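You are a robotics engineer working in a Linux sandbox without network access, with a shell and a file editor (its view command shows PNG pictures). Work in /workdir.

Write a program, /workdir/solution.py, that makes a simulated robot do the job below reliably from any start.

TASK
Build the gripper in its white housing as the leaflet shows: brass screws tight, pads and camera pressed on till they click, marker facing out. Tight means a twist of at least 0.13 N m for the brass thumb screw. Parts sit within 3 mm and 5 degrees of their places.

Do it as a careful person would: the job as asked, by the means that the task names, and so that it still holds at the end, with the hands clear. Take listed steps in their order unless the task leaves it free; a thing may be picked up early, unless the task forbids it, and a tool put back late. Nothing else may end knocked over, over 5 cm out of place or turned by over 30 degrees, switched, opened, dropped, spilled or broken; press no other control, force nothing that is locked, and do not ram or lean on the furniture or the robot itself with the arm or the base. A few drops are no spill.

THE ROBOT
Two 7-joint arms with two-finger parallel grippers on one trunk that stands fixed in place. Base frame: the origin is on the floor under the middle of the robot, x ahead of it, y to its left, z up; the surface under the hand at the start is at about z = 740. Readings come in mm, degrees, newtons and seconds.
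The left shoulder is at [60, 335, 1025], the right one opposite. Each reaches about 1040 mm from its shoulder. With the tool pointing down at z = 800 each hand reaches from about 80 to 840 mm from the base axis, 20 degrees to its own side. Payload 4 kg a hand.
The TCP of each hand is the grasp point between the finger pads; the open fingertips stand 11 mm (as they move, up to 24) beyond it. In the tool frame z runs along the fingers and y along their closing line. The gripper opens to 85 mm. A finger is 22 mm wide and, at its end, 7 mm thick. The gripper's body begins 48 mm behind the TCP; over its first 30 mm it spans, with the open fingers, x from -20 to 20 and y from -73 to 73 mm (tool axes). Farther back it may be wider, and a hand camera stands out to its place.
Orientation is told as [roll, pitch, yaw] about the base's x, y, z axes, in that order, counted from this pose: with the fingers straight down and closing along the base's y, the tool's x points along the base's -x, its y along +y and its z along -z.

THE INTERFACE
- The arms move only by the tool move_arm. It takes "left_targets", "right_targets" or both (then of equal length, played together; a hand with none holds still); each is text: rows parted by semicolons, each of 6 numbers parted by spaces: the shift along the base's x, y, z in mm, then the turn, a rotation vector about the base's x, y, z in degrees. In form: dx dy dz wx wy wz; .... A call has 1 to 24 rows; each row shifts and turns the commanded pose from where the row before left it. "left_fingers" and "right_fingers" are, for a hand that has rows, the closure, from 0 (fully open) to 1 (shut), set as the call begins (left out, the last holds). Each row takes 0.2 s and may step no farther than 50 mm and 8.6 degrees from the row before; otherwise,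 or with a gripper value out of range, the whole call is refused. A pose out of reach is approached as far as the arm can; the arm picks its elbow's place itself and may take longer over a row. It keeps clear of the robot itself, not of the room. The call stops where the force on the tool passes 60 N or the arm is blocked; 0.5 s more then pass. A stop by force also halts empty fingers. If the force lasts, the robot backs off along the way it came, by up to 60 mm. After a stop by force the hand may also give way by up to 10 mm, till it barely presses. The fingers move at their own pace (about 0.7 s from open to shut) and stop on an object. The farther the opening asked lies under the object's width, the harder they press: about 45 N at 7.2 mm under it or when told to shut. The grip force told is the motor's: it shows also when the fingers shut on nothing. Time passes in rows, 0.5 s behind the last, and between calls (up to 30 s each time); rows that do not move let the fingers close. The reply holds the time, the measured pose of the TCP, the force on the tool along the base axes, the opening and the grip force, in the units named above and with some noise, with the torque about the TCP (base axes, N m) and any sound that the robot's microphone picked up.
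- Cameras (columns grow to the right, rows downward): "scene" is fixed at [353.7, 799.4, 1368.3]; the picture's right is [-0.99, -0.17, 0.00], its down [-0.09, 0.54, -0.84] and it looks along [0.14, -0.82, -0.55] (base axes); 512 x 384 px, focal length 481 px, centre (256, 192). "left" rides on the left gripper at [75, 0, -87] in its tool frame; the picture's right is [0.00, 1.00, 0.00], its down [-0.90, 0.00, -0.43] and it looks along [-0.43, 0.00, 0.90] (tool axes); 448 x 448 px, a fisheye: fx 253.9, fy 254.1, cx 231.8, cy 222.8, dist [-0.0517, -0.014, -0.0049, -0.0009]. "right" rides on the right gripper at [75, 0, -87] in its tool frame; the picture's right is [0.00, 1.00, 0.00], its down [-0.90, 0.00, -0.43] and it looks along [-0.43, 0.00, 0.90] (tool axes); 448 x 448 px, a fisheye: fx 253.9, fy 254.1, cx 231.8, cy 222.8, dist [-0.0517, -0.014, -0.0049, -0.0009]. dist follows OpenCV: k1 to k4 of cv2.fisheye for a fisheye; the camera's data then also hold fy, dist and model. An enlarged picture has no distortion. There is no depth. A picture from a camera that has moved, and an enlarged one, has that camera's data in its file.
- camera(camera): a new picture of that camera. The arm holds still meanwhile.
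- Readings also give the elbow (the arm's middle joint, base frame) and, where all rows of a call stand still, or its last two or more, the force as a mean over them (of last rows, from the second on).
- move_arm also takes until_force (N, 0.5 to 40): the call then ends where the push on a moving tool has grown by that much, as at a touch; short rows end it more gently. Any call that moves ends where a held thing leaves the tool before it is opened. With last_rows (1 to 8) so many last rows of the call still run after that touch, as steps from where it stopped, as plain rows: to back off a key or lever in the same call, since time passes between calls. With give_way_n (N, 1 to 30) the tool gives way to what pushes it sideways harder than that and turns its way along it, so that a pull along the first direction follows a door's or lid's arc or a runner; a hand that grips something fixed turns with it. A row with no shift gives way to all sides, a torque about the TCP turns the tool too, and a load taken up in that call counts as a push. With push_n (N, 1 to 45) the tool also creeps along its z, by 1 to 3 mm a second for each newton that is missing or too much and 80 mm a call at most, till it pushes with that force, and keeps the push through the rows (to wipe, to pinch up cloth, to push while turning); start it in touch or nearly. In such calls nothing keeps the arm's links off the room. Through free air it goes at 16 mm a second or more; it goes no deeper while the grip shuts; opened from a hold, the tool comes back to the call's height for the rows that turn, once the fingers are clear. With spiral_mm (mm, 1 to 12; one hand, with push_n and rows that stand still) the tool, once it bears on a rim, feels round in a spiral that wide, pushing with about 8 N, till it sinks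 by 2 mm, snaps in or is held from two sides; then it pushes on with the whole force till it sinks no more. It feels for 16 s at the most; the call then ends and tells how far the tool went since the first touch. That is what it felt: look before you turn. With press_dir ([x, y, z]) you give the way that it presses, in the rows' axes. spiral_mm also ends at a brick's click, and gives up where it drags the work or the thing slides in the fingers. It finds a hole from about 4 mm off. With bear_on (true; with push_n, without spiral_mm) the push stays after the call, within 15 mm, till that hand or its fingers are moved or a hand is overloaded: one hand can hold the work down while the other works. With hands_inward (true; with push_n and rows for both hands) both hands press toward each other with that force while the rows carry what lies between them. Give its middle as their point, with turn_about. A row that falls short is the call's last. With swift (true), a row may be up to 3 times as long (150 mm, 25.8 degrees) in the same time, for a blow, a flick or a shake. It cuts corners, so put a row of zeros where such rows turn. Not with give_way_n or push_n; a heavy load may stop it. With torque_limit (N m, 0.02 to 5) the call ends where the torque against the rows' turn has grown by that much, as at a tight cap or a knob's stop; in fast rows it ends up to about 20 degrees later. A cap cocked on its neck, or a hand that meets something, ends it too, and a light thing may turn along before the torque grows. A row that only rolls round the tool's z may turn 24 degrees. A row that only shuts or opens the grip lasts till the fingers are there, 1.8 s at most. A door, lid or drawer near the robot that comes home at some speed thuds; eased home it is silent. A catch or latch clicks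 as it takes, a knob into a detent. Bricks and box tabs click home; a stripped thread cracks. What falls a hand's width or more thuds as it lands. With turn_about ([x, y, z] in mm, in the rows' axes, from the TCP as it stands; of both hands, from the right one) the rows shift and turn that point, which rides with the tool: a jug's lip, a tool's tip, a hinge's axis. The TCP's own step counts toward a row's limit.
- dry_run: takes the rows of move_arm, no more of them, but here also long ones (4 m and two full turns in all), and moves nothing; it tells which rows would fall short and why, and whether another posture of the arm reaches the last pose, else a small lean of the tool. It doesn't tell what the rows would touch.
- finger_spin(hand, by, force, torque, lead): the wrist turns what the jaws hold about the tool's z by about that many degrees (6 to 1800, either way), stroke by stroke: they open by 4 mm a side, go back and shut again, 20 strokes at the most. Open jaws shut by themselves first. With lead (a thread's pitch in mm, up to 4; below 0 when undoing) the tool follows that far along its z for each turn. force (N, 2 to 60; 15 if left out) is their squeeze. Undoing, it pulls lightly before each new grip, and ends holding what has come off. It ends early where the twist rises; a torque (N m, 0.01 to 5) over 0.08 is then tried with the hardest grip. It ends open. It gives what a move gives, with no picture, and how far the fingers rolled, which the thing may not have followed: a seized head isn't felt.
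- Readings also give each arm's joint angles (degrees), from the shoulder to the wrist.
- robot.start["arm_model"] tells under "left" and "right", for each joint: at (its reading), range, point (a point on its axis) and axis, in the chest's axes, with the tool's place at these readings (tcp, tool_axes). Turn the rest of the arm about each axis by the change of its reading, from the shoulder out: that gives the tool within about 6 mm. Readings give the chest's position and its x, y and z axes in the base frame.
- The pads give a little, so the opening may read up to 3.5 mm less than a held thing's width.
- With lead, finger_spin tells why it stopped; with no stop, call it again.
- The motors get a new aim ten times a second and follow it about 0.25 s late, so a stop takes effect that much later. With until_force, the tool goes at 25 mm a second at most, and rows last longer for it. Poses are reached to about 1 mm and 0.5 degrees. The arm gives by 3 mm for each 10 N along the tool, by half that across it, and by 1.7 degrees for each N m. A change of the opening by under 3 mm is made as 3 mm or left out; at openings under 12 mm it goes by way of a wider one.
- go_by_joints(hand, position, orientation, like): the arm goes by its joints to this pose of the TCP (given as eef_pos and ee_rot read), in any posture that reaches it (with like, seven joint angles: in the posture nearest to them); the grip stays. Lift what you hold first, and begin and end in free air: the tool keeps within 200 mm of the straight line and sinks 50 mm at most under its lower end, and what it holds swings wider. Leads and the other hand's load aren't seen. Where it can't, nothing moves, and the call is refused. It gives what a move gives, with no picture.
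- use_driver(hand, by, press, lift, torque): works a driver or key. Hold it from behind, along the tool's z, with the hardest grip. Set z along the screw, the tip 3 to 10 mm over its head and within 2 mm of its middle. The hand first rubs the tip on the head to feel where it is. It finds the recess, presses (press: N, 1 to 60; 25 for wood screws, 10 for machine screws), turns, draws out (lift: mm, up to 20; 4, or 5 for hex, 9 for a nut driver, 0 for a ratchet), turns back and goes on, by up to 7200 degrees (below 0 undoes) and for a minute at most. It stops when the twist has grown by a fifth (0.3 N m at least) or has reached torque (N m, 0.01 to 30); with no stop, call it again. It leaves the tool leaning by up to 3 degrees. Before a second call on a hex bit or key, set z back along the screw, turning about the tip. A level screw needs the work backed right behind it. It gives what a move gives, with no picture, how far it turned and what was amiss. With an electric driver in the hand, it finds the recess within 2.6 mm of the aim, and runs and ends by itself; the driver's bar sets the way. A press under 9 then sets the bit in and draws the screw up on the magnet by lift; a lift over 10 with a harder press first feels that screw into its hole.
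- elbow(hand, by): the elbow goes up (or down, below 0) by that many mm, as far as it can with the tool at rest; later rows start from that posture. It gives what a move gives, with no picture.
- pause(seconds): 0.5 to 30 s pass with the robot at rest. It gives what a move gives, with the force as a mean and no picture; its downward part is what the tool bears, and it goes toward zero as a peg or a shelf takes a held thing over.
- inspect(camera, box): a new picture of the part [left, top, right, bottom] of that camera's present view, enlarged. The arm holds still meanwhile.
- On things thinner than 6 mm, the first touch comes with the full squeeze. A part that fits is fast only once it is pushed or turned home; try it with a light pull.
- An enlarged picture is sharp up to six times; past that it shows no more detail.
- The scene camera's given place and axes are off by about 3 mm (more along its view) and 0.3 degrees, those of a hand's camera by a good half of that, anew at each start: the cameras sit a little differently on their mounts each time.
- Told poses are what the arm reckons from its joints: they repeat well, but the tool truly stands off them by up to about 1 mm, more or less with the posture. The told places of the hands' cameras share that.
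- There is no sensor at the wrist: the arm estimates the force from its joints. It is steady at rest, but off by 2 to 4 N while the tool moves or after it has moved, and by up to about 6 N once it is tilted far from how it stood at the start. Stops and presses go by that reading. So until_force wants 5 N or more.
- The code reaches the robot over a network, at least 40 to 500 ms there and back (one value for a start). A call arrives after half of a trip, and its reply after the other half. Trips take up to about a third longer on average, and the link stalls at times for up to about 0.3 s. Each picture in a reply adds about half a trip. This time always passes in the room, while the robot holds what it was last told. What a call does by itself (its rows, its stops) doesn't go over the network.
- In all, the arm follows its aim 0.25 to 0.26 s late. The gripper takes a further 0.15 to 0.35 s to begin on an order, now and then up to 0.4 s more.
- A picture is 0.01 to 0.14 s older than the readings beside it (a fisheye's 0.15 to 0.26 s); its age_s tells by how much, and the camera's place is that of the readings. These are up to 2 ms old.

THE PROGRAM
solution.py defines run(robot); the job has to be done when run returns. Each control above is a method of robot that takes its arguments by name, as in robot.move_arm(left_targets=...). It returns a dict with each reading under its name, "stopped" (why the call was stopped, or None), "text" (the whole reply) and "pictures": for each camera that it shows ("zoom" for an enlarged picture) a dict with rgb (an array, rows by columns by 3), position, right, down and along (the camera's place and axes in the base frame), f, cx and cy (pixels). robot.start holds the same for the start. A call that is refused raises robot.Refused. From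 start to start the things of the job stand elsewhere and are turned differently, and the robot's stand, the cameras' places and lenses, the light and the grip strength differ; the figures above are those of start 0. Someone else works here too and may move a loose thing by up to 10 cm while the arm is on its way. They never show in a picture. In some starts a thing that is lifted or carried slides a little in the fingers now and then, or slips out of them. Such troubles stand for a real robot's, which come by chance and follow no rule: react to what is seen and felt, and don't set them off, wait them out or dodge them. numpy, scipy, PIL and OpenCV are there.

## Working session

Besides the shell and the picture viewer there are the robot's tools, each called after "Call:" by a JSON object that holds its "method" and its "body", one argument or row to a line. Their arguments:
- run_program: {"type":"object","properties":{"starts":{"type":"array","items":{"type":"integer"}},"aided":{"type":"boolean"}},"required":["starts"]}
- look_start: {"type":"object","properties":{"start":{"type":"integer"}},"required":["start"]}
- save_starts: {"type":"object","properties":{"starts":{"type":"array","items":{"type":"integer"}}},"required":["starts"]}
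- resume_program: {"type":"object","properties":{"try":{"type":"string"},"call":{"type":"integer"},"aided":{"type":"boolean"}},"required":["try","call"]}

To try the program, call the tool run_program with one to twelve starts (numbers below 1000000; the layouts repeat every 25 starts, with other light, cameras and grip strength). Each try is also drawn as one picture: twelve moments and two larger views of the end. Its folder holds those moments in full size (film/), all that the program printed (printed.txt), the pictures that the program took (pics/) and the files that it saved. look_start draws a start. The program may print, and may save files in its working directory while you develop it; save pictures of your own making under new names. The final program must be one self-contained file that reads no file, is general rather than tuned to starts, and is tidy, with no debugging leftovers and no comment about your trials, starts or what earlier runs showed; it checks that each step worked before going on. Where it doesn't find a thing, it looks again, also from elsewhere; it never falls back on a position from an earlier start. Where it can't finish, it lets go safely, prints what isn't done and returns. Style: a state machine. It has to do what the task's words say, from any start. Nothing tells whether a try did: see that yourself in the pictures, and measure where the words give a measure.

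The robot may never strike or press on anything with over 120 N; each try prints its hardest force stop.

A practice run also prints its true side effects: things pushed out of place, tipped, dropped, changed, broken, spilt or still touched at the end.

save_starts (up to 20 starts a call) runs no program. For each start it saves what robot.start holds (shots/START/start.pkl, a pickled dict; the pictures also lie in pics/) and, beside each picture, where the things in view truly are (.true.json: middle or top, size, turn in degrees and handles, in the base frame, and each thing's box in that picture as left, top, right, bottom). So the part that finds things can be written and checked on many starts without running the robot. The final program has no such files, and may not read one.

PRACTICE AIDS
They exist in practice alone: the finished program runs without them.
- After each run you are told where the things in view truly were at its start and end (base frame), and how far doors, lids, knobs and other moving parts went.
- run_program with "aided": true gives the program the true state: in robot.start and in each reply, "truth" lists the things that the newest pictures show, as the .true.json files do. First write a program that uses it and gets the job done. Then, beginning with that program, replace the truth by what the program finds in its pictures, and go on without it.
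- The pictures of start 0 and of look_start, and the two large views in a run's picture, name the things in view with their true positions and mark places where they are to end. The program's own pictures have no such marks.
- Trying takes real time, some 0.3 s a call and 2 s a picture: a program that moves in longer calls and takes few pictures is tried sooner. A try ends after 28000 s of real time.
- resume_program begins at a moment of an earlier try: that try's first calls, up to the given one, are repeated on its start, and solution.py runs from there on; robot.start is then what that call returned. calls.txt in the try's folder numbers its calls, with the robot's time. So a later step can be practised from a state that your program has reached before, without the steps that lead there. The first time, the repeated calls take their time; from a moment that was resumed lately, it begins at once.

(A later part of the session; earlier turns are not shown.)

```bash
cd /workdir; cat src/g_search.py src/c_vision.py
```

```text
# ----------------------------------------------------------------------------------------------
# Searching pictures of the table for the leaflet and the loose parts.
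# ----------------------------------------------------------------------------------------------

KIT_AREA, HOUSING_TOP = np.array([[(-400, -400), (260, 400)], [(-45, -90), (60, 90)]])
# The colour of the patch that gives a part away, where on the part it is, and how long.
CLUES = {MOTOR: (LIGHT, (0, 0, 32), 28), PINION: (BRASS, (0, 0, 14), 24), JAW: (LIGHT, (-19, -27, 10), 62),
         COVER: (DARK, (0, 0, 5), 150), SCREW: (BRASS, (0, 0, 24), 18), PAD: (ORANGE, (0, 0, 16), 22),
         CAMERA: (DARK, (0, 0, 18), 42), MARKER: (LIGHT, (0, 0, 50), 56)}


def good_merit(kind):
    """The marker plate's plain outline fits other things rather well, and the pinion's teeth fit nothing else."""
    return {MARKER: 0.76, PINION: 0.56}.get(kind, 0.66)


def leeway(kind, T):
    """How far a part that rests at about T may be from there."""
    return 3, 3, 0.15, 0.05, 0.05, 5 if kind.period or tilt_of(T) > 1 else 0.05


def find_leaflet(mat):
    """Its lower edge is where a stretch of the right width hides the mat from every view."""
    along = np.linspace(-LEAFLET_HALF + 6, LEAFLET_HALF - 6, 18)
    inside = [(5, y, 0) for y in along] + [(x, y, 0) for x in (12, 22, 32) for y in along[[0, -1]]]
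    outside = [(-5, y, 0) for y in along] + [(x, y * 1.06, 0) for x in (6, 14, 22) for y in along[[0, -1]]]
    shifts = grid((90, 2), (200, 4), (0, 1)) + (180, 0, TABLE)
    best = 0.0, None
    for yaw in range(-16, 17):
        bare, hid = (mat.bare(shifts[:, None] + points @ turn(z=yaw).T).mean(axis=1) for points in (outside, inside))
        k = (bare - hid).argmax()
        if bare[k] - hid[k] > best[0]:
            best = bare[k] - hid[k], pose(shifts[k], turn(y=LEAFLET_LEAN, z=yaw))
    D('leaflet', best[0], best[1][:3, 3], yaw_of(best[1]))
    return best[1] if best[0] > 0.6 else None


def hunches(view, kind, rest, solids):
    """Poses at which the kind of part may be in this view, lying as 'rest' does."""
    colour, spot, length = CLUES[kind]
    period = kind.period
    if tilt_of(rest) > 1:
        colour, spot, length = DARK if kind is MOTOR else colour, kind.shape.middle, 1.8 * kind.shape.radius
        period = 360 if tilt_of(rest) < 179 else period
    spot = apply(rest, spot)
    turns = np.arange(0, period or 1, min(300 / length, period / 5) or 1)
    area = KIT_AREA if on_table(kind, rest) else HOUSING_TOP
    for blob in blobs(view, colour, spot[2], min(length, 30 + length / 5)):
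        if (area[0] < blob[:2]).all() and (blob[:2] < area[1]).all() and view.shows(blob[None], solids)[0]:
            starts = [flat(*(blob - turn(z=yaw) @ spot), yaw) @ rest for yaw in turns]
            score, T = scan(view, kind.shape, starts, table_grid(0.45 * length, 1 + length / 100), solids, grain=1.0)
            if score > 0.6:
                yield T


def merit(view, kind, T, solids):
    """How well the view bears out the part at about T, and the pose that it fits there."""
    found = fit([view], kind.shape, T, T, leeway(kind, T), solids, reach=2.0)
    score, _ = scan(view, kind.shape, [found.pose], table_grid(0), solids)
    return (score + found.support) / 2, found.pose


def hole_misplaced(view, T, solids):
    """Whether the pad at T would show a hole in a closed face, or none in its underside; a hole is dark inside."""
    half, eye = PAD.shape.skin.max(axis=0) - PAD.shape.middle, apply(inv(T), view.eye) - PAD.shape.middle
    square = np.array([(0, a, b) for a, b in itertools.product((-1, 0, 1), repeat=2) if a or b])
    for axis in np.flatnonzero(np.abs(unit(eye)) > 0.35):
        centre = PAD.shape.middle + np.eye(3)[axis] * half * np.sign(eye)
        rim, core = (apply(T, centre + np.roll(square, axis, axis=1) * size) for size in (half - 1, half / 3))
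        if view.shows(np.r_[rim, core], solids).all():
            if (np.median(view.shades(core)) < 0.8 * np.median(view.shades(rim))) != (axis == 2 and eye[2] < 0):
                return True
    return False


def verdict(views, kind, T, solids, handicap=0.0):
    """The same over all the views that show the place, and how well the outline matches; None if none does."""
    views = [view for view in views if view.shows(apply(T, kind.shape.skin), solids).mean() > 0.7]
    if views:
        worths, poses = zip(*(merit(view, kind, T, solids) for view in views))
        outline = np.mean([outline_match(view, kind.shape, T, solids) for view, T in zip(views, poses)])
        if kind is PAD:
            handicap += 0.4 * np.mean([hole_misplaced(view, T, solids) for view, T in zip(views, poses)])
        return (max(worths) + np.median(worths)) / 2 - handicap, poses[np.argmax(worths)], outline


def leaning(views, kind, T, solids):
    """The verdict on the pose near T that fits all the views at once; a fallen part may lean on something."""
    for reach in (5, 2):
        T = fit(views, kind.shape, T, T, (4, 4, 4, 5, 5, 5), solids, reach=reach).pose
    return verdict(views, kind, raised(T, max(TABLE - kind.shape.heights(T).min(), 0)), solids, handicap=0.06)


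def as_laid_out(kind, level):
    return [flat(0, 0, TABLE + kind.stand)]


def as_fallen(kind, level):
    """Every way to lie on the mat, and on the housing's top, which is at this level."""
    return as_laid_out(kind, level) + ways_to_lie(kind)[0 if kind.stand else 1:] + ways_to_lie(kind, level)


def as_propped(kind, level):
    """Those, and the ways to lean on something."""
    return as_fallen(kind, level) + [lying(kind, turn(y=tilt) @ turn(z=roll)) for tilt in (20, 45, 70, 110, 135, 160)
                                     for roll in np.arange(0, kind.period or 1, 90)]


def find_parts(world, views, ways):
    """Adds the missing parts that the views show in one of the ways; the plainer shapes come later."""
    fallen = ways is not as_laid_out
    for kind in dict.fromkeys(world.missing()):
        rests = ways(kind, 5 * len(world.seated(COVER)))
        solids, tried, candidates = world.solids(MARKER_HOLDER if kind is MARKER else None), [], []
        for view, rest in itertools.product(views, rests):
            for T in hunches(view, kind, rest, solids):
                if all(norm(step_between(A, B) / (3, 3, 3, 7, 7, 7)) > 1 for A in kind.alike(T) for B in tried):
                    tried.append(T)
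                    candidates.append(verdict(views, kind, merit(view, kind, T, solids)[1], solids))
        ranked = functools.partial(sorted, key=lambda one: -one[0] - fallen * one[2])
        if fallen and len(views) > 2:
            candidates += [leaning(views, kind, T, solids) for _, T, _ in ranked(filter(None, candidates))[:3]]
        for worth, T, outline in ranked(filter(None, candidates)):
            core = apply(T, 0.6 * kind.shape.skin + 0.4 * kind.shape.middle)
            clear = gap(np.r_[core, apply(T, kind.shape.skin)], world.solids(MARKER_HOLDER)) > -1
            D('cand', kind.name, worth, outline, T[:3, 3], tilt_of(T), yaw_of(T), clear, kind in world.missing())
            if (worth > good_merit(kind) or fallen and worth + outline > 1.4) and clear and kind in world.missing():
                world.parts.append(Part(kind, T))
                if kind is MARKER and abs(T[2, 3] - TABLE - kind.stand) < 1.5 and upright(kind, T):
                    world.fixtures[MARKER_HOLDER] = T


def print_is_on_front(view, T, solids):
    """Whether the marker plate at T has its print on its -x face; a print has a black frame inside a white rim."""
    face = np.sign(apply(inv(T), view.eye)[0])
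    sides = [(k, along) for k in SIDES for along in np.linspace(-0.6, 0.6, 9)] + [(along, 1) for along in (-0.5, 0, 0.5)]
    frame, rim = (apply(T, [(4.2 * face, size * y, MARKER_MIDDLE + size * z) for y, z in sides])
                  for size in (MARKER_HALF - 2.5, MARKER_HALF + 2.5))
    seen = view.shows(frame, solids) & view.shows(rim, solids)
    if seen.sum() < 8:
        raise Trouble("the marker plate's face is not in sight")
    frame, rim = view.shades(frame[seen]), view.shades(rim[seen])
    D('print', face, np.median(frame / rim))
    return (np.median(frame / rim) < 0.6) == (face < 0)
# ----------------------------------------------------------------------------------------------
# Vision: a shape is first searched for by its edges and colours, then fitted to the edges.
# ----------------------------------------------------------------------------------------------

EDGE_BINS = 8
NOTHING = joined([])


def ramp(value, low, high):
    return np.clip((value - low) / (high - low), 0, 1)


def tints(image):
    """Redness, blueness and brightness, all logarithmic."""
    logs = np.log(image + 6.0)
    return logs[..., 0] - logs[..., 1], logs[..., 2] - logs[..., 1], logs.mean(axis=-1)


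class View:
    """An enlarged picture from a hand's camera."""

    def __init__(self, picture, tool, mount, opening, mat_tint):
        self.rgb = np.asarray(picture["rgb"])
        self.f, self.centre = picture["f"], np.array([picture["cx"], picture["cy"]])
        self.size = np.array(self.rgb.shape[1::-1])
        self.smooth = cv2.GaussianBlur(self.rgb.astype(np.float32), (0, 0), 1.0)
        self.tool, self.camera = tool, tool @ mount
        self.fingers = placed(finger_solids(opening), tool)
        self.mat_tint = mat_tint or self.measure_mat()
        self.feature_maps = {}

    @property
    def eye(self):
        return self.camera[:3, 3]

    def measure_mat(self):
        """The redness and blueness of the green mat, which is the least red of the large areas in sight."""
        red, blue, _ = tints(self.smooth[::4, ::4])
        green = np.abs(red - np.percentile(red, 12)) < 0.04
        return np.median(red[green]), np.median(blue[green])

    def project(self, points):
        local = apply(inv(self.camera), points)
        return self.centre + self.f * local[..., :2] / np.maximum(local[..., 2:], 1.0)

    def at_height(self, pixels, z):
        rays = np.c_[(np.atleast_2d(pixels) - self.centre) / self.f, np.ones(len(np.atleast_2d(pixels)))]
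        rays = rays @ self.camera[:3, :3].T
        return self.eye + rays * ((z - self.eye[2]) / rays[:, 2])[:, None]

    def mm_per_pixel(self, point):
        return apply(inv(self.camera), point)[2] / self.f

    def shows(self, points, solids=NOTHING, border=4):
        pixels = self.project(points)
        inside = ((pixels > border) & (pixels < self.size - 1 - border)).all(axis=1)
        return inside & ~hidden(points, self.eye, solids) & ~hidden(points, self.eye, self.fingers, shrink=-0.5)

    def shades(self, points):
        u, v = np.round(self.project(points)).astype(int).T
        return self.smooth[v, u].mean(axis=1)

    def edges(self, shape, T, others):
        """The shape's edge points in sight, and the edges' normals in the picture."""
        points, directions = shape.edges(T, self.eye)
        world = apply(T, points)
        along = self.project(world + 0.1 * directions @ T[:3, :3].T) - self.project(world)
        broadside = np.linalg.norm(along, axis=1) * self.mm_per_pixel(T[:3, 3]) > 0.02
        seen = broadside & self.shows(world, joined([placed(shape.solids, T), others]))
        return points[seen], unit(along[seen]) @ np.array([[0, 1], [-1, 0]])

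    def colours(self):
        """How far each pixel has each colour, judged against the mat."""
        red, blue, bright = tints(cv2.GaussianBlur(self.smooth, (0, 0), 0.7))
        red, blue = red - self.mat_tint[0], blue - self.mat_tint[1]
        glare = ramp(self.smooth[..., 1], 215, 240) * ramp(self.smooth[..., 2], 150, 200)
        mat = ramp(np.hypot(red, 0.6 * blue), 0.17, 0.09) * (1 - glare)
        bright = bright - (np.percentile(bright[mat > 0.5], 60) if (mat > 0.5).mean() > 0.03 else np.log(100.0))
        grey = ramp(blue, -0.45, -0.25)
        light = np.maximum(glare, grey * ramp(red, 0.12, 0.2) * ramp(bright, -0.2, 0.1))
        dark = np.maximum(ramp(bright, -0.6, -1.0), grey * ramp(red, 0.14, 0.24) * ramp(bright, 0.25, -0.05))
        warm = ramp(blue, -0.25, -0.5)
        orange = warm * ramp(red, 0.58, 0.72)
        brass = warm * ramp(red, 0.76, 0.62)
        return np.array([mat, light, dark, orange, brass], np.float32)

    def features(self, shrink):
        """At a coarser scale: the colours, then the edge strength in each direction."""
        if shrink not in self.feature_maps:
            size = tuple(np.round(self.size / shrink).astype(int))
            image = cv2.resize(np.sqrt(self.rgb.astype(np.float32)), size, interpolation=cv2.INTER_AREA)
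            image = cv2.GaussianBlur(image, (0, 0), 0.7)
            across, down = (cv2.Sobel(image, cv2.CV_32F, *order) / 8 for order in ((1, 0), (0, 1)))
            angles = np.arange(EDGE_BINS) * np.pi / EDGE_BINS
            slopes = np.array([np.linalg.norm(across * np.cos(a) + down * np.sin(a), axis=2) for a in angles])
            strength = np.maximum(slopes - np.roll(slopes, EDGE_BINS // 2, axis=0), 0)
            maps = [cv2.resize(colour, size, interpolation=cv2.INTER_AREA) for colour in self.colours]
            maps += [cv2.GaussianBlur(s / (s + 0.2), (0, 0), 0.8) * 1.4 for s in strength]
            self.feature_maps[shrink] = np.array(maps, np.float32)
        return self.feature_maps[shrink]


def grid(*ranges):
    """All shifts within (half width, step) along x, y and z."""
    axes = [np.arange(-round(half / step), round(half / step) + 1) * step for half, step in ranges]
    return np.array(list(itertools.product(*axes)), np.float32)


def table_grid(half, step=1.0):
    return grid((half, step), (half, step), (0, 1))


def scan(view, shape, starts, shifts, others=NOTHING, grain=0.7):
    """The best of the poses 'starts', each under every shift, and its score (about 0 to 1)."""
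    shrink = max(1.0, round(2 * grain / view.mm_per_pixel(starts[0][:3, 3])) / 2)
    maps = view.features(shrink)
    rows, columns = maps.shape[1:]
    scale = np.array([columns, rows]) / view.size
    moves = (shifts @ view.camera[:3, :3]).astype(np.float32)
    best = 0.0, starts[0]
    for T in starts:
        points, normals = view.edges(shape, T, others)
        spots = shape.coloured(T) & view.shows(apply(T, shape.spots), joined([placed(shape.solids, T), others]))
        if len(points) < 12:
            continue
        chosen = np.linspace(0, len(points) - 1, min(len(points), 70)).astype(int)
        bins = np.round(np.arctan2(normals[chosen, 1], normals[chosen, 0]) / np.pi * EDGE_BINS).astype(int)
        channel = np.r_[len(view.colours) + bins % EDGE_BINS, shape.colours[spots]]
        weight = np.r_[np.full(len(chosen), 0.6 / max(len(chosen), 30)), np.full(spots.sum(), 0.4 / max(spots.sum(), 4))]
        local = apply(inv(view.camera) @ T, np.r_[points[chosen], shape.spots[spots]]).astype(np.float32)
        depth = np.float32(view.f) / (local[:, 2] + moves[:, 2:])
        u, v = (np.clip(((local[:, i] + moves[:, i:i + 1]) * depth + np.float32(view.centre[i] + 0.5))
                        * np.float32(scale[i]), 0, limit - 1).astype(np.int32) for i, limit in enumerate((columns, rows)))
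        scores = maps.ravel()[(channel * rows + v) * columns + u] @ weight.astype(np.float32)
        k = scores.argmax()
        if scores[k] > best[0]:
            best = float(scores[k]), pose(T[:3, 3] + shifts[k], T[:3, :3])
    return best


def nearest_edges(view, pixels, normals, reach):
    """Along each normal, the offset of the best edge within reach, and whether there is one."""
    steps = np.arange(-reach - 1, reach + 1.01, 0.5)
    tangents = normals[:, ::-1] * (1, -1)
    samples = (pixels[:, None, None] + steps[:, None, None] * normals[:, None, None]
               + np.array([-1.5, 0, 1.5])[:, None] * tangents[:, None, None]).reshape(len(pixels), -1, 2)
    profile = cv2.remap(view.smooth, samples.astype(np.float32), None, cv2.INTER_LINEAR, borderMode=cv2.BORDER_REPLICATE)
    profile = profile.reshape(len(pixels), len(steps), 3, 3).mean(axis=2)
    slope = np.linalg.norm(profile[:, 2:] - profile[:, :-2], axis=2)
    before, here, after = slope[:, :-2], slope[:, 1:-1], slope[:, 2:]
    merit = here * ((here >= before) & (here > after)) * np.exp(-0.5 * (steps[2:-2] / reach) ** 2)
    rows, k = np.arange(len(pixels)), merit.argmax(axis=1)
    a, b, c = before[rows, k], here[rows, k], after[rows, k]
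    return steps[2:-2][k] + 0.25 * (a - c) / np.minimum(a - 2 * b + c, -1e-6), merit[rows, k] > 2.5


class EdgeMatch:
    """A shape's edge points in one view, each with the nearest edge of the picture; stages run from 0 to 1."""

    def __init__(self, view, shape, T, others, reach, stage):
        scale = view.mm_per_pixel(T[:3, 3])
        self.view, self.finest = view, max(2.0, 0.25 / scale)
        self.reach = self.finest * max(reach / scale / self.finest, 1) ** (1 - stage)
        self.points, self.normals = view.edges(shape, T, others)
        self.usable = len(self.points) >= 8
        if self.usable:
            pixels = view.project(apply(T, self.points))
            offsets, self.found = nearest_edges(view, pixels, self.normals, self.reach)
            self.targets = pixels + offsets[:, None] * self.normals
            self.noise = max(0.25, 0.04 / scale) * np.sqrt(max(len(self.points), 20) / 20)

    def misses(self, T):
        return ((self.targets - self.view.project(apply(T, self.points))) * self.normals).sum(axis=1)

    def hits(self, T):
        return self.found & (np.abs(self.misses(T)) < 0.4 * self.finest)

    def equations(self, T):
        """Weighted rows (how a step moves the point, how far it has to move)."""
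        view, normals, miss = self.view, self.normals, self.misses(T)
        world = apply(T, self.points)
        local = apply(inv(view.camera), world)
        pull = np.c_[normals, -(normals * local[:, :2]).sum(axis=1) / local[:, 2]] * view.f / local[:, 2:]
        pull = pull @ view.camera[:3, :3].T
        weight = self.found / np.sqrt(1 + (3.5 * miss / self.reach) ** 2) / self.noise
        return np.c_[pull, np.radians(np.cross(world - T[:3, 3], pull)), miss] * weight[:, None]


@dataclass
class Fit:
    pose: np.ndarray
    support: float      # the share of the edge points in sight that lie on an edge of the picture
    count: int          # how many are in sight


def fit(views, shape, start, prior, sigma, others=NOTHING, axes=np.eye(3), reach=1.5):
    """Lays the shape's edges on those of the pictures; sigma says how far, along axes, the pose may be from prior."""
    T = start
    stiffness = np.kron(np.eye(2), axes.T) / np.array(sigma, float)[:, None]
    for stage in np.linspace(0, 1, 5):
        matches = [match for view in views if (match := EdgeMatch(view, shape, T, others, reach, stage)).usable]
        if not matches:
            return Fit(start, 0.0, 0)
        for _ in range(4):
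            rows = np.concatenate([match.equations(T) for match in matches]
                                  + [np.c_[stiffness, stiffness @ step_between(T, prior)]])
            T = nudged(T, np.linalg.lstsq(rows[:, :6], rows[:, 6], rcond=None)[0])
    hits = np.concatenate([match.hits(T) for match in matches])
    return Fit(T, float(hits.mean()), len(hits))


def outline_match(view, shape, T, others):
    """How much the patch of mat that the shape would hide and the patch that is hidden have in common."""
    middle = view.at_height(view.project(apply(T, shape.middle)), TABLE)[0]
    points = middle + table_grid(1.5 * shape.radius, shape.radius / 20)
    points = points[view.shows(points, others)]
    solids = placed(shape.solids, T)
    points = points[hidden(points, view.eye, solids, shrink=-7)]
    u, v = np.round(view.project(points)).astype(int).T
    covered, expected = view.colours[MAT][v, u] < 0.5, hidden(points, view.eye, solids, shrink=0)
    return (np.sum(covered & expected) + 5) / (np.sum(covered | expected) + 10)


def blobs(view, colour, z, spacing, limit=40):
    """Places at height z where a patch of this colour stands out from what is round it."""
    scale = view.mm_per_pixel(view.at_height(view.size / 2, z)[0])
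    shrink = max(1.0, 1.5 / scale)
    small = cv2.resize(view.colours[colour], None, fx=1 / shrink, fy=1 / shrink, interpolation=cv2.INTER_AREA)
    unit_px = 1 / (scale * shrink)
    response = (cv2.GaussianBlur(small, (0, 0), 0.22 * spacing * unit_px)
                - cv2.GaussianBlur(small, (0, 0), 2.2 * spacing * unit_px))
    found = []
    while len(found) < limit and response.max() > 0.2:
        v, u = np.unravel_index(response.argmax(), response.shape)
        found.append(view.at_height((np.array([u, v]) + 0.5) * shrink, z)[0])
        cv2.circle(response, (int(u), int(v)), int(spacing * unit_px), 0, -1)
    return found


class MatMap:
    """Where round the housing some view has shown bare mat."""
    HALF, STEP = 460, 2

    def __init__(self):
        self.seen = np.zeros((2 * self.HALF // self.STEP + 1,) * 2, np.float32)

    def add(self, view):
        pixels = np.round(view.project(table_grid(self.HALF, self.STEP) + TABLE * UP)).astype(int)
        inside = ((pixels >= 0) & (pixels < view.size)).all(axis=1)
        u, v = pixels[inside].T
        self.seen.flat[inside] = np.maximum(self.seen.flat[inside], view.colours[MAT][v, u])

    def bare(self, points):
        cell = np.clip(np.round((points + self.HALF) / self.STEP).astype(int), 0, len(self.seen) - 1)
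        return self.seen[cell[..., 0], cell[..., 1]]
```

```bash
cd /workdir; cat src/d_hand.py src/a_geom.py src/f_calib.py
```

```text
# ----------------------------------------------------------------------------------------------
# One arm with its gripper and its camera.
# ----------------------------------------------------------------------------------------------

DOWN = np.diag([-1.0, 1.0, -1.0])
UPPER_ARM, FOREARM, WRIST_LENGTH = 420.8, 314.4, 309.5
LONGEST_REACH, SHORTEST_REACH = 728.0, 270.0
LEAST_BEND, MOST_BEND = 13.0, 112.0
ELBOW_UP = (-23, 6, 0, 97, 0, 76, 114)
FULL_OPENING = 85.0
STILL = np.zeros(6)


class Trouble(Exception):
    """A step did not go as planned."""


def tool_rotation(yaw, lean=(0.0, 0.0)):
    """Fingers down, turned by yaw, then leaned by a level rotation vector."""
    return Rotation.from_rotvec([*lean, 0], degrees=True).as_matrix() @ turn(z=yaw) @ DOWN


def tool_yaw(T):
    return np.degrees(np.arctan2(-T[..., 1, 0] - T[..., 0, 1], T[..., 1, 1] - T[..., 0, 0]))


def tool_lean(T):
    return unit(np.array([T[1, 2], -T[0, 2]])) * (180 - tilt_of(T))


def bearing(v):
    return np.degrees(np.arctan2(v[..., 1], v[..., 0]))


def shift(x=0.0, y=0.0, z=0.0):
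    return np.array([x, y, z, 0, 0, 0], float)


def as_text(rows):
    return "; ".join(" ".join(f"{value:.3f}" for value in row) for row in rows)


class Hand:
    """Its poses are in the base frame at first, and in the housing's frame once that has been measured."""

    def __init__(self, robot, side):
        self.robot, self.side = robot, side
        self.sign = 1 if side == "left" else -1
        self.shoulder = np.add((60, self.sign * 335, 0), robot.start["chest position"])
        self.home = pose((380, self.sign * 470, 1060), tool_rotation(self.sign * 90))
        self.lens = robot.start["pictures"][side]
        self.frame = np.eye(4)
        self.twisted = True         # the arm may be out of its usual posture
        self.note(robot.start)
        self.aim = self.tool.copy()
        self.told_mount = inv(self.tool) @ self.told_camera(self.lens)
        self.mount = self.told_mount.copy()
        self.mat_tint = None
        self.rested = True
        self.snapped = False

    def adopt(self, frame):
        self.frame = frame
        self.tool, self.aim, self.home = (inv(frame) @ T for T in (self.tool, self.aim, self.home))
        self.shoulder = apply(inv(frame), self.shoulder)

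    def told_camera(self, picture):
        axes = np.c_[picture["right"], picture["down"], picture["along"]]
        return inv(self.frame) @ pose(picture["position"], Rotation.from_matrix(axes).as_matrix())

    def note(self, reply):
        self.tool = inv(self.frame) @ pose(reply[self.side + "_eef_pos"], turn(*reply[self.side + "_ee_rot"]) @ DOWN)
        self.force = np.array(reply[self.side + "_force"])
        _, shoulder, _, _, _, wrist, _ = reply[self.side + "_joint angles"]
        self.twisted |= wrist < 0 or shoulder < -20
        self.opening = reply[self.side + "_opening"]
        self.squeeze = reply[self.side + "_finger_force"]

    def call(self, control, **arguments):
        reply = getattr(self.robot, control)(**arguments)
        if self.side + "_eef_pos" in reply:
            self.note(reply)
        self.snapped |= bool(re.search("heard:.*(snap|click)", reply["text"]))
        return reply

    def rest(self, seconds=0.5):
        """Lets the arm come to rest; when it is free, that also shows where it was last told to be."""
        self.call("pause", seconds=seconds)
        if not self.rested and norm(self.force) < 5:
            error = step_between(self.aim, self.tool)
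            self.aim = nudged(self.aim, error * (0.8 if norm(error[:3]) > 1.5 else 0.3))
        self.rested = True

    # Reach

    def arm_span(self, T):
        """From the shoulder to the wrist; T may be a stack of poses, here and in the next two."""
        return T[..., :3, 3] - WRIST_LENGTH * T[..., :3, 2] - self.shoulder

    def winding(self, T):
        """How far round its range, 0 to 360, the wrist stands; at 180 the camera is away from the shoulder."""
        return self.sign * (tool_yaw(T) - bearing(self.arm_span(T))) % 360

    def wrist(self, T):
        """With the elbow up: how far the wrist is bent, the level axis of that bend, and how far the hand is twisted."""
        length = np.linalg.norm(self.arm_span(T), axis=-1, keepdims=True)
        ahead = unit(self.arm_span(T))
        across = unit(np.cross(UP, ahead))
        droop = np.arccos(np.clip((length ** 2 + FOREARM ** 2 - UPPER_ARM ** 2) / (2 * length * FOREARM), -1, 1))
        forearm = ahead * np.cos(droop) + np.cross(across, ahead) * np.sin(droop)
        hinge = np.cross(forearm, T[..., :3, 2])
        bend = np.degrees(np.arctan2((hinge * across).sum(axis=-1), (forearm * T[..., :3, 2]).sum(axis=-1)))
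        return bend, across, angle_between(-hinge, T[..., :3, 1])

    def strain(self, T):
        """How awkward the pose is for the arm; infinite if it is out of reach."""
        length = np.linalg.norm(self.arm_span(T), axis=-1)
        bend, _, twist = self.wrist(T)
        possible = (length > SHORTEST_REACH) & (length < LONGEST_REACH) & (bend > LEAST_BEND) & (bend < MOST_BEND)
        return np.where(possible & (twist < 150), np.maximum(length - 690, 0) / 25 + (twist / 120) ** 2
                        + np.maximum(np.abs(bend - 63) - 37, 0) / 5, np.inf)

    def within_reach(self, T):
        """T, leaned and shifted toward the shoulder or away from it where the arm needs that."""
        for _ in range(4):
            bend, across, _ = self.wrist(T)
            excess = bend - np.clip(bend, LEAST_BEND, MOST_BEND)
            T = nudged(T, np.r_[0, 0, 0, -0.6 * excess * across])
            span_now = self.arm_span(T)
            limits = np.sqrt(np.maximum(np.square([SHORTEST_REACH, LONGEST_REACH]) - span_now[2] ** 2, 0))
            T = nudged(T, shift(*(unit(span_now[:2]) * np.clip(norm(span_now[:2]), *limits) - span_now[:2])))
            if not excess:
                break
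        return T

    # Motion

    def play(self, rows, opening=None, **options):
        """One call of move_arm; keeps track of the commanded pose."""
        if opening is not None:
            options[self.side + "_fingers"] = float(np.clip(1 - opening / FULL_OPENING, 0, 1))
        in_base = (np.reshape(rows, (-1, 3)) @ self.frame[:3, :3].T).reshape(-1, 6)
        reply = self.call("move_arm", **{self.side + "_targets": as_text(in_base)}, **options)
        self.rested = False
        for row in rows:
            self.aim = nudged(self.aim, row)
        if reply["stopped"] or "push_n" in options or "out of reach" in reply["text"]:
            self.aim = self.tool.copy()
        return reply

    def between(self, A, B, step):
        """Poses from A to B, no more than step mm or 8 degrees apart, with the wrist inside its range."""
        a, b = (np.r_[T[:3, 3], bearing(self.arm_span(T)) + self.sign * self.winding(T), tool_lean(T)] for T in (A, B))
        count = int(max(1, np.ceil(norm((b - a)[:3]) / step), np.ceil((abs(b[3] - a[3]) + norm((b - a)[4:])) / 8)))
        poses = [pose(p[:3], tool_rotation(p[3], p[4:])) for p in np.linspace(a, b, count + 1)[1:]]
        return [self.within_reach(T) for T in poses[:-1]] + [B]

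    def play_poses(self, poses, opening=None, **options):
        """Returns the reply to the last call, which is the first that stops or falls short."""
        rows = [step_between(A, B) for A, B in zip([self.aim] + poses, poses)]
        for first in range(0, len(rows), 24):
            reply = self.play(rows[first:first + 24], opening, **options)
            if reply["stopped"] or "out of reach" in reply["text"]:
                break
        return reply

    def follow(self, poses, opening=None, **options):
        """Moves through the poses, and makes up for it once if the hand ends beside the last."""
        for _ in range(2):
            trail = [self.aim] + poses
            reply = self.play_poses(poses, opening, **options)
            if reply["stopped"]:
                raise Trouble(f"the {self.side} hand stopped: {reply['stopped']}")
            if "out of reach" in reply["text"]:
                self.twisted = True
                k = max(np.argmin([norm(step_between(self.tool, T)) for T in trail]) - 1, 0)
                self.play_poses(self.between(self.aim, trail[k], 10.0) + trail[:k][::-1])
                raise Trouble(f"the {self.side} hand can't reach its goal")
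            error = step_between(self.tool, poses[-1])
            if norm(error[:3]) < 3 and norm(error[3:]) < 2:
                return
            D('made up', error)
            self.rest()
            self.aim = self.tool.copy()
            poses = self.between(self.aim, poses[-1], 10.0)
        raise Trouble(f"the {self.side} hand is held off its goal")

    def go(self, goal, step=30.0, opening=None, **options):
        self.follow(self.between(self.aim, goal, step), opening, **options)

    def rise(self, distance):
        self.go(self.within_reach(raised(self.aim, distance)), 8.0)

    def go_home_by_joints(self):
        """Takes up the elbow-up posture that all other moves count on; only for use high over the table."""
        self.call("go_by_joints", hand=self.side, position=(self.frame @ self.home)[:3, 3].tolist(),
                  orientation=[0, 0, self.sign * 90], like=list(ELBOW_UP))
        self.aim, self.twisted = self.home.copy(), False

    def lower(self, distance, force=6.0):
        """Straight down until a touch; the hand then bears no more than lightly."""
        count = int(np.clip(np.ceil(distance / 2), 1, 24))
        self.play([shift(z=-distance / count)] * count, until_force=force)
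        if (lag := self.tool[2, 3] - self.aim[2, 3]) > 1:
            self.play([shift(z=lag - 0.5)])

    def push(self, force, **options):
        """Presses straight down, from a touch."""
        self.play([STILL] * 4, push_n=force, press_dir=[0, 0, -1], **options)

    def ease_off(self):
        """Rises until the tool follows; after a push the commanded pose lies well below the true one."""
        start = self.tool[2, 3]
        for _ in range(12):
            self.play([shift(z=2)] * (4 if self.force[2] > 12 else 2))
            if self.tool[2, 3] > start + 1.5:
                break
        self.rest()
        self.aim = self.tool.copy()

    def set_opening(self, opening):
        self.play([STILL], opening)
        for _ in range(4):
            before = self.opening
            self.rest()
            if abs(self.opening - before) < 0.3:
                break

    # Pictures

    def fisheye_pixels(self, points):
        x, y, z = apply(inv(self.tool @ self.mount), points).T
        angle = np.arctan2(np.hypot(x, y), z)
        radius = angle * (1 + sum(k * angle ** (2 * i + 2) for i, k in enumerate(self.lens["dist"])))
        radius = radius / np.maximum(np.hypot(x, y), 1e-9)
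        return np.c_[self.lens["cx"] + self.lens["f"] * x * radius, self.lens["cy"] + self.lens["fy"] * y * radius]

    def look(self, points, margin):
        """An enlarged picture that holds these points, with a margin in mm."""
        if not self.rested:
            self.rest()
        points = np.atleast_2d(points)
        pixels = self.fisheye_pixels(points)
        pad = margin * self.lens["f"] / norm(points.mean(axis=0) - (self.tool @ self.mount)[:3, 3])
        middle = (pixels.min(axis=0) + pixels.max(axis=0)) / 2
        half = max(np.ptp(pixels, axis=0).max() / 2 + pad, 30)
        size = np.array(self.lens["rgb"].shape[1::-1])
        middle = np.clip(middle, 70, size - 70)
        box = np.r_[np.maximum(middle - half, 30), np.minimum(middle + half, size - 30)]
        picture = self.call("inspect", camera=self.side, box=[int(b) for b in box])["pictures"]["zoom"]
        tool = pose(self.tool[:3, 3], self.told_camera(picture)[:3, :3] @ self.told_mount[:3, :3].T)
        view = View(picture, tool, self.mount, self.opening, self.mat_tint)
        self.mat_tint = view.mat_tint
        return view

    def vantage(self, point, distance, winding=180.0, lean=13.0, slant=0.0):
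        """A tool pose that shows the point clear of the fingers.

        It leans away from the shoulder, as nearly by 'lean' as the arm allows; 'slant' makes the camera look flatter.
        """
        outward, poses = bearing(point - self.shoulder), []
        for more in sorted(range(-36, 45, 3), key=abs):
            rotation = tool_rotation(outward + self.sign * winding, turn(z=outward)[:2, 1] * -(lean + more)) @ turn(y=-slant)
            sight = rotation @ self.mount[:3, :3] @ unit(np.array([0, -0.22, 1]))
            poses.append(pose(point - distance * sight - rotation @ self.mount[:3, 3], rotation))
        return self.within_reach(poses[np.isfinite(self.strain(np.array(poses))).argmax()])
import contextlib
import functools
import itertools
import re
from dataclasses import dataclass, field

import cv2
import numpy as np
from scipy.optimize import least_squares
from scipy.spatial.transform import Rotation

# ----------------------------------------------------------------------------------------------
# Poses are 4 x 4 matrices; lengths are in mm, angles in degrees.
# ----------------------------------------------------------------------------------------------

UP = np.array([0.0, 0.0, 1.0])


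def pose(position=(0, 0, 0), rotation=None):
    T = np.eye(4)
    T[:3, 3] = position
    if rotation is not None:
        T[:3, :3] = rotation
    return T


def turn(x=0.0, y=0.0, z=0.0):
    """Rotation about the fixed x, y and z axes, in that order."""
    return Rotation.from_euler("xyz", [x, y, z], degrees=True).as_matrix()


def flat(x, y, z, yaw=0.0):
    return pose((x, y, z), turn(z=yaw))


def inv(T):
    return pose(-T[:3, :3].T @ T[:3, 3], T[:3, :3].T)


def apply(T, points):
    return np.asarray(points, float) @ T[:3, :3].T + T[:3, 3]


def nudged(T, step):
    """T shifted by step[:3] and turned about its own origin by the rotation vector step[3:]."""
    return pose(T[:3, 3] + step[:3], Rotation.from_rotvec(step[3:], degrees=True).as_matrix() @ T[:3, :3])


def step_between(A, B):
    """The step that nudges A onto B."""
    return np.r_[B[:3, 3] - A[:3, 3], Rotation.from_matrix(B[:3, :3] @ A[:3, :3].T).as_rotvec(degrees=True)]


def raised(T, dz):
    return pose(T[:3, 3] + dz * UP, T[:3, :3])


def yaw_of(T):
    return np.degrees(np.arctan2(T[1, 0], T[0, 0]))


def tilt_of(T):
    return np.degrees(np.arccos(np.clip(T[2, 2], -1, 1)))


def unit(v):
    return v / np.maximum(np.linalg.norm(v, axis=-1, keepdims=True), 1e-9)


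def angle_between(a, b):
    return np.degrees(np.arccos(np.clip((unit(a) * unit(b)).sum(axis=-1), -1, 1)))


def norm(v):
    return float(np.linalg.norm(v))


# ----------------------------------------------------------------------------------------------
# Finding the housing, and with it how each camera truly sits on its hand.
# ----------------------------------------------------------------------------------------------

WORK_AREA = ((630, 0), (630, 170), (630, -170), (480, 0), (480, 250), (480, -250))
MAT_HEIGHT = 740.0
TOUCH_GAP = 0.3     # the fingertips' pads meet a surface this much before their outline does
HOUSING_CORNERS = np.array(list(itertools.product(span(29), span(82), (0, -20))), float)


def find_housing(hand):
    """Looks down on the work area, from one place after another."""
    height = MAT_HEIGHT - TABLE
    for x, y in WORK_AREA:
        point = np.array([x, y, height])
        hand.go(hand.vantage(point, 380), 45.0)
        view = hand.look(point, 230)
        scans = [scan(view, HOUSING, [flat(*blob, yaw) for yaw in range(-20, 21, 4)], table_grid(40, 2.5), grain=2)
                 for blob in blobs(view, LIGHT, height, 40)]
        fits = [fit([view], HOUSING, T, T, (5, 5, 5, 0.5, 0.5, 3), reach=4)
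                for _, T in sorted(scans, key=lambda result: -result[0])[:4]]
        best = max(fits, key=lambda found: found.support * min(found.count, 150), default=None)
        if best and best.support > 0.78 and best.count > 120:
            return best.pose
    raise Trouble("the housing is nowhere in sight")


def touch_housing(hand, housing):
    """Where the arm reckons its fingertips to be when they rest on the near end of the housing's top."""
    spot = apply(housing, (0, hand.sign * 64, 0))
    outward = bearing(spot - hand.shoulder)
    rotations = [tool_rotation(outward + 180, turn(z=outward)[:2, 1] * -lean) for lean in range(0, 36, 5)]
    poses = np.array([pose(spot + 10 * UP - tip_reach(0) * rotation[:, 2], rotation) for rotation in rotations])
    above, touches = poses[np.isfinite(hand.strain(poses)).argmax()], []
    hand.go(hand.within_reach(raised(above, 35)), 45.0)
    hand.set_opening(0)
    for _ in range(2):
        hand.go(above, 5.0)
        hand.lower(16)
        touches.extend(apply(hand.tool, gripper_skin(0)))
        D('touch', 180 - tilt_of(above), apply(inv(housing) @ hand.tool, gripper_skin(0))[:, 2].min())
    hand.rise(60)
    hand.set_opening(FULL_OPENING)
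    return min(touches, key=lambda point: point[2])


def calibrate(hand, housing):
    """Sets the hand's camera mount and its own reckoning of the housing, from views all round and a touch."""
    sightings = []
    for winding, lean in ((180, 13), (250, 0), (300, 22), (180, 32), (60, 22), (110, 0)):
        hand.go(hand.vantage(housing[:3, 3], 235, winding, lean), 45.0)
        view = hand.look(apply(housing, HOUSING_CORNERS), 14)
        _, T = scan(view, HOUSING, [housing], grid((10, 1), (10, 1), (0, 1)), grain=1)
        T = fit([view], HOUSING, T, T, (5, 5, 5, 1, 1, 1), reach=3).pose
        found = fit([view], HOUSING, T, T, (5, 5, 5, 1, 1, 1), reach=1)
        if found.support > 0.7:
            sightings.append((view.tool, apply(inv(view.camera) @ found.pose, HOUSING_CORNERS)))
    if len(sightings) < 4:
        raise Trouble(f"the {hand.side} camera does not show the housing well")

    def misses(steps, touches):
        mount, T = nudged(hand.told_mount, steps[:6]), nudged(housing, steps[6:])
        rows = [steps[:6] / (2, 2, 2, 0.25, 0.25, 0.25), T[:2, 2] / np.radians(0.1)]
        for tool, seen in sightings:
            reckoned = apply(inv(tool @ mount) @ T, HOUSING_CORNERS)
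            rows.append((reckoned[:, :2] / reckoned[:, 2:] * seen[:, 2:] - seen[:, :2]).ravel() / 0.4)
        return np.concatenate(rows + [[(apply(inv(T), touch)[2] - TOUCH_GAP) / 0.2 for touch in touches]])

    solution = least_squares(misses, np.zeros(12), args=([],))
    D('by sight', solution.x[:6], nudged(housing, solution.x[6:])[:3, 3])
    touch = touch_housing(hand, nudged(housing, solution.x[6:]))
    if abs(apply(inv(nudged(housing, solution.x[6:])), touch)[2]) < 4.5:
        solution = least_squares(misses, solution.x, args=([touch],))
    hand.mount = nudged(hand.told_mount, solution.x[:6])
    hand.adopt(nudged(housing, solution.x[6:]))
    D('mount', solution.x[:6], 'rms', 0.4 * np.sqrt(np.mean(solution.fun[8:] ** 2)), 'housing', hand.frame[:3, 3], yaw_of(hand.frame), tilt_of(hand.frame))
```

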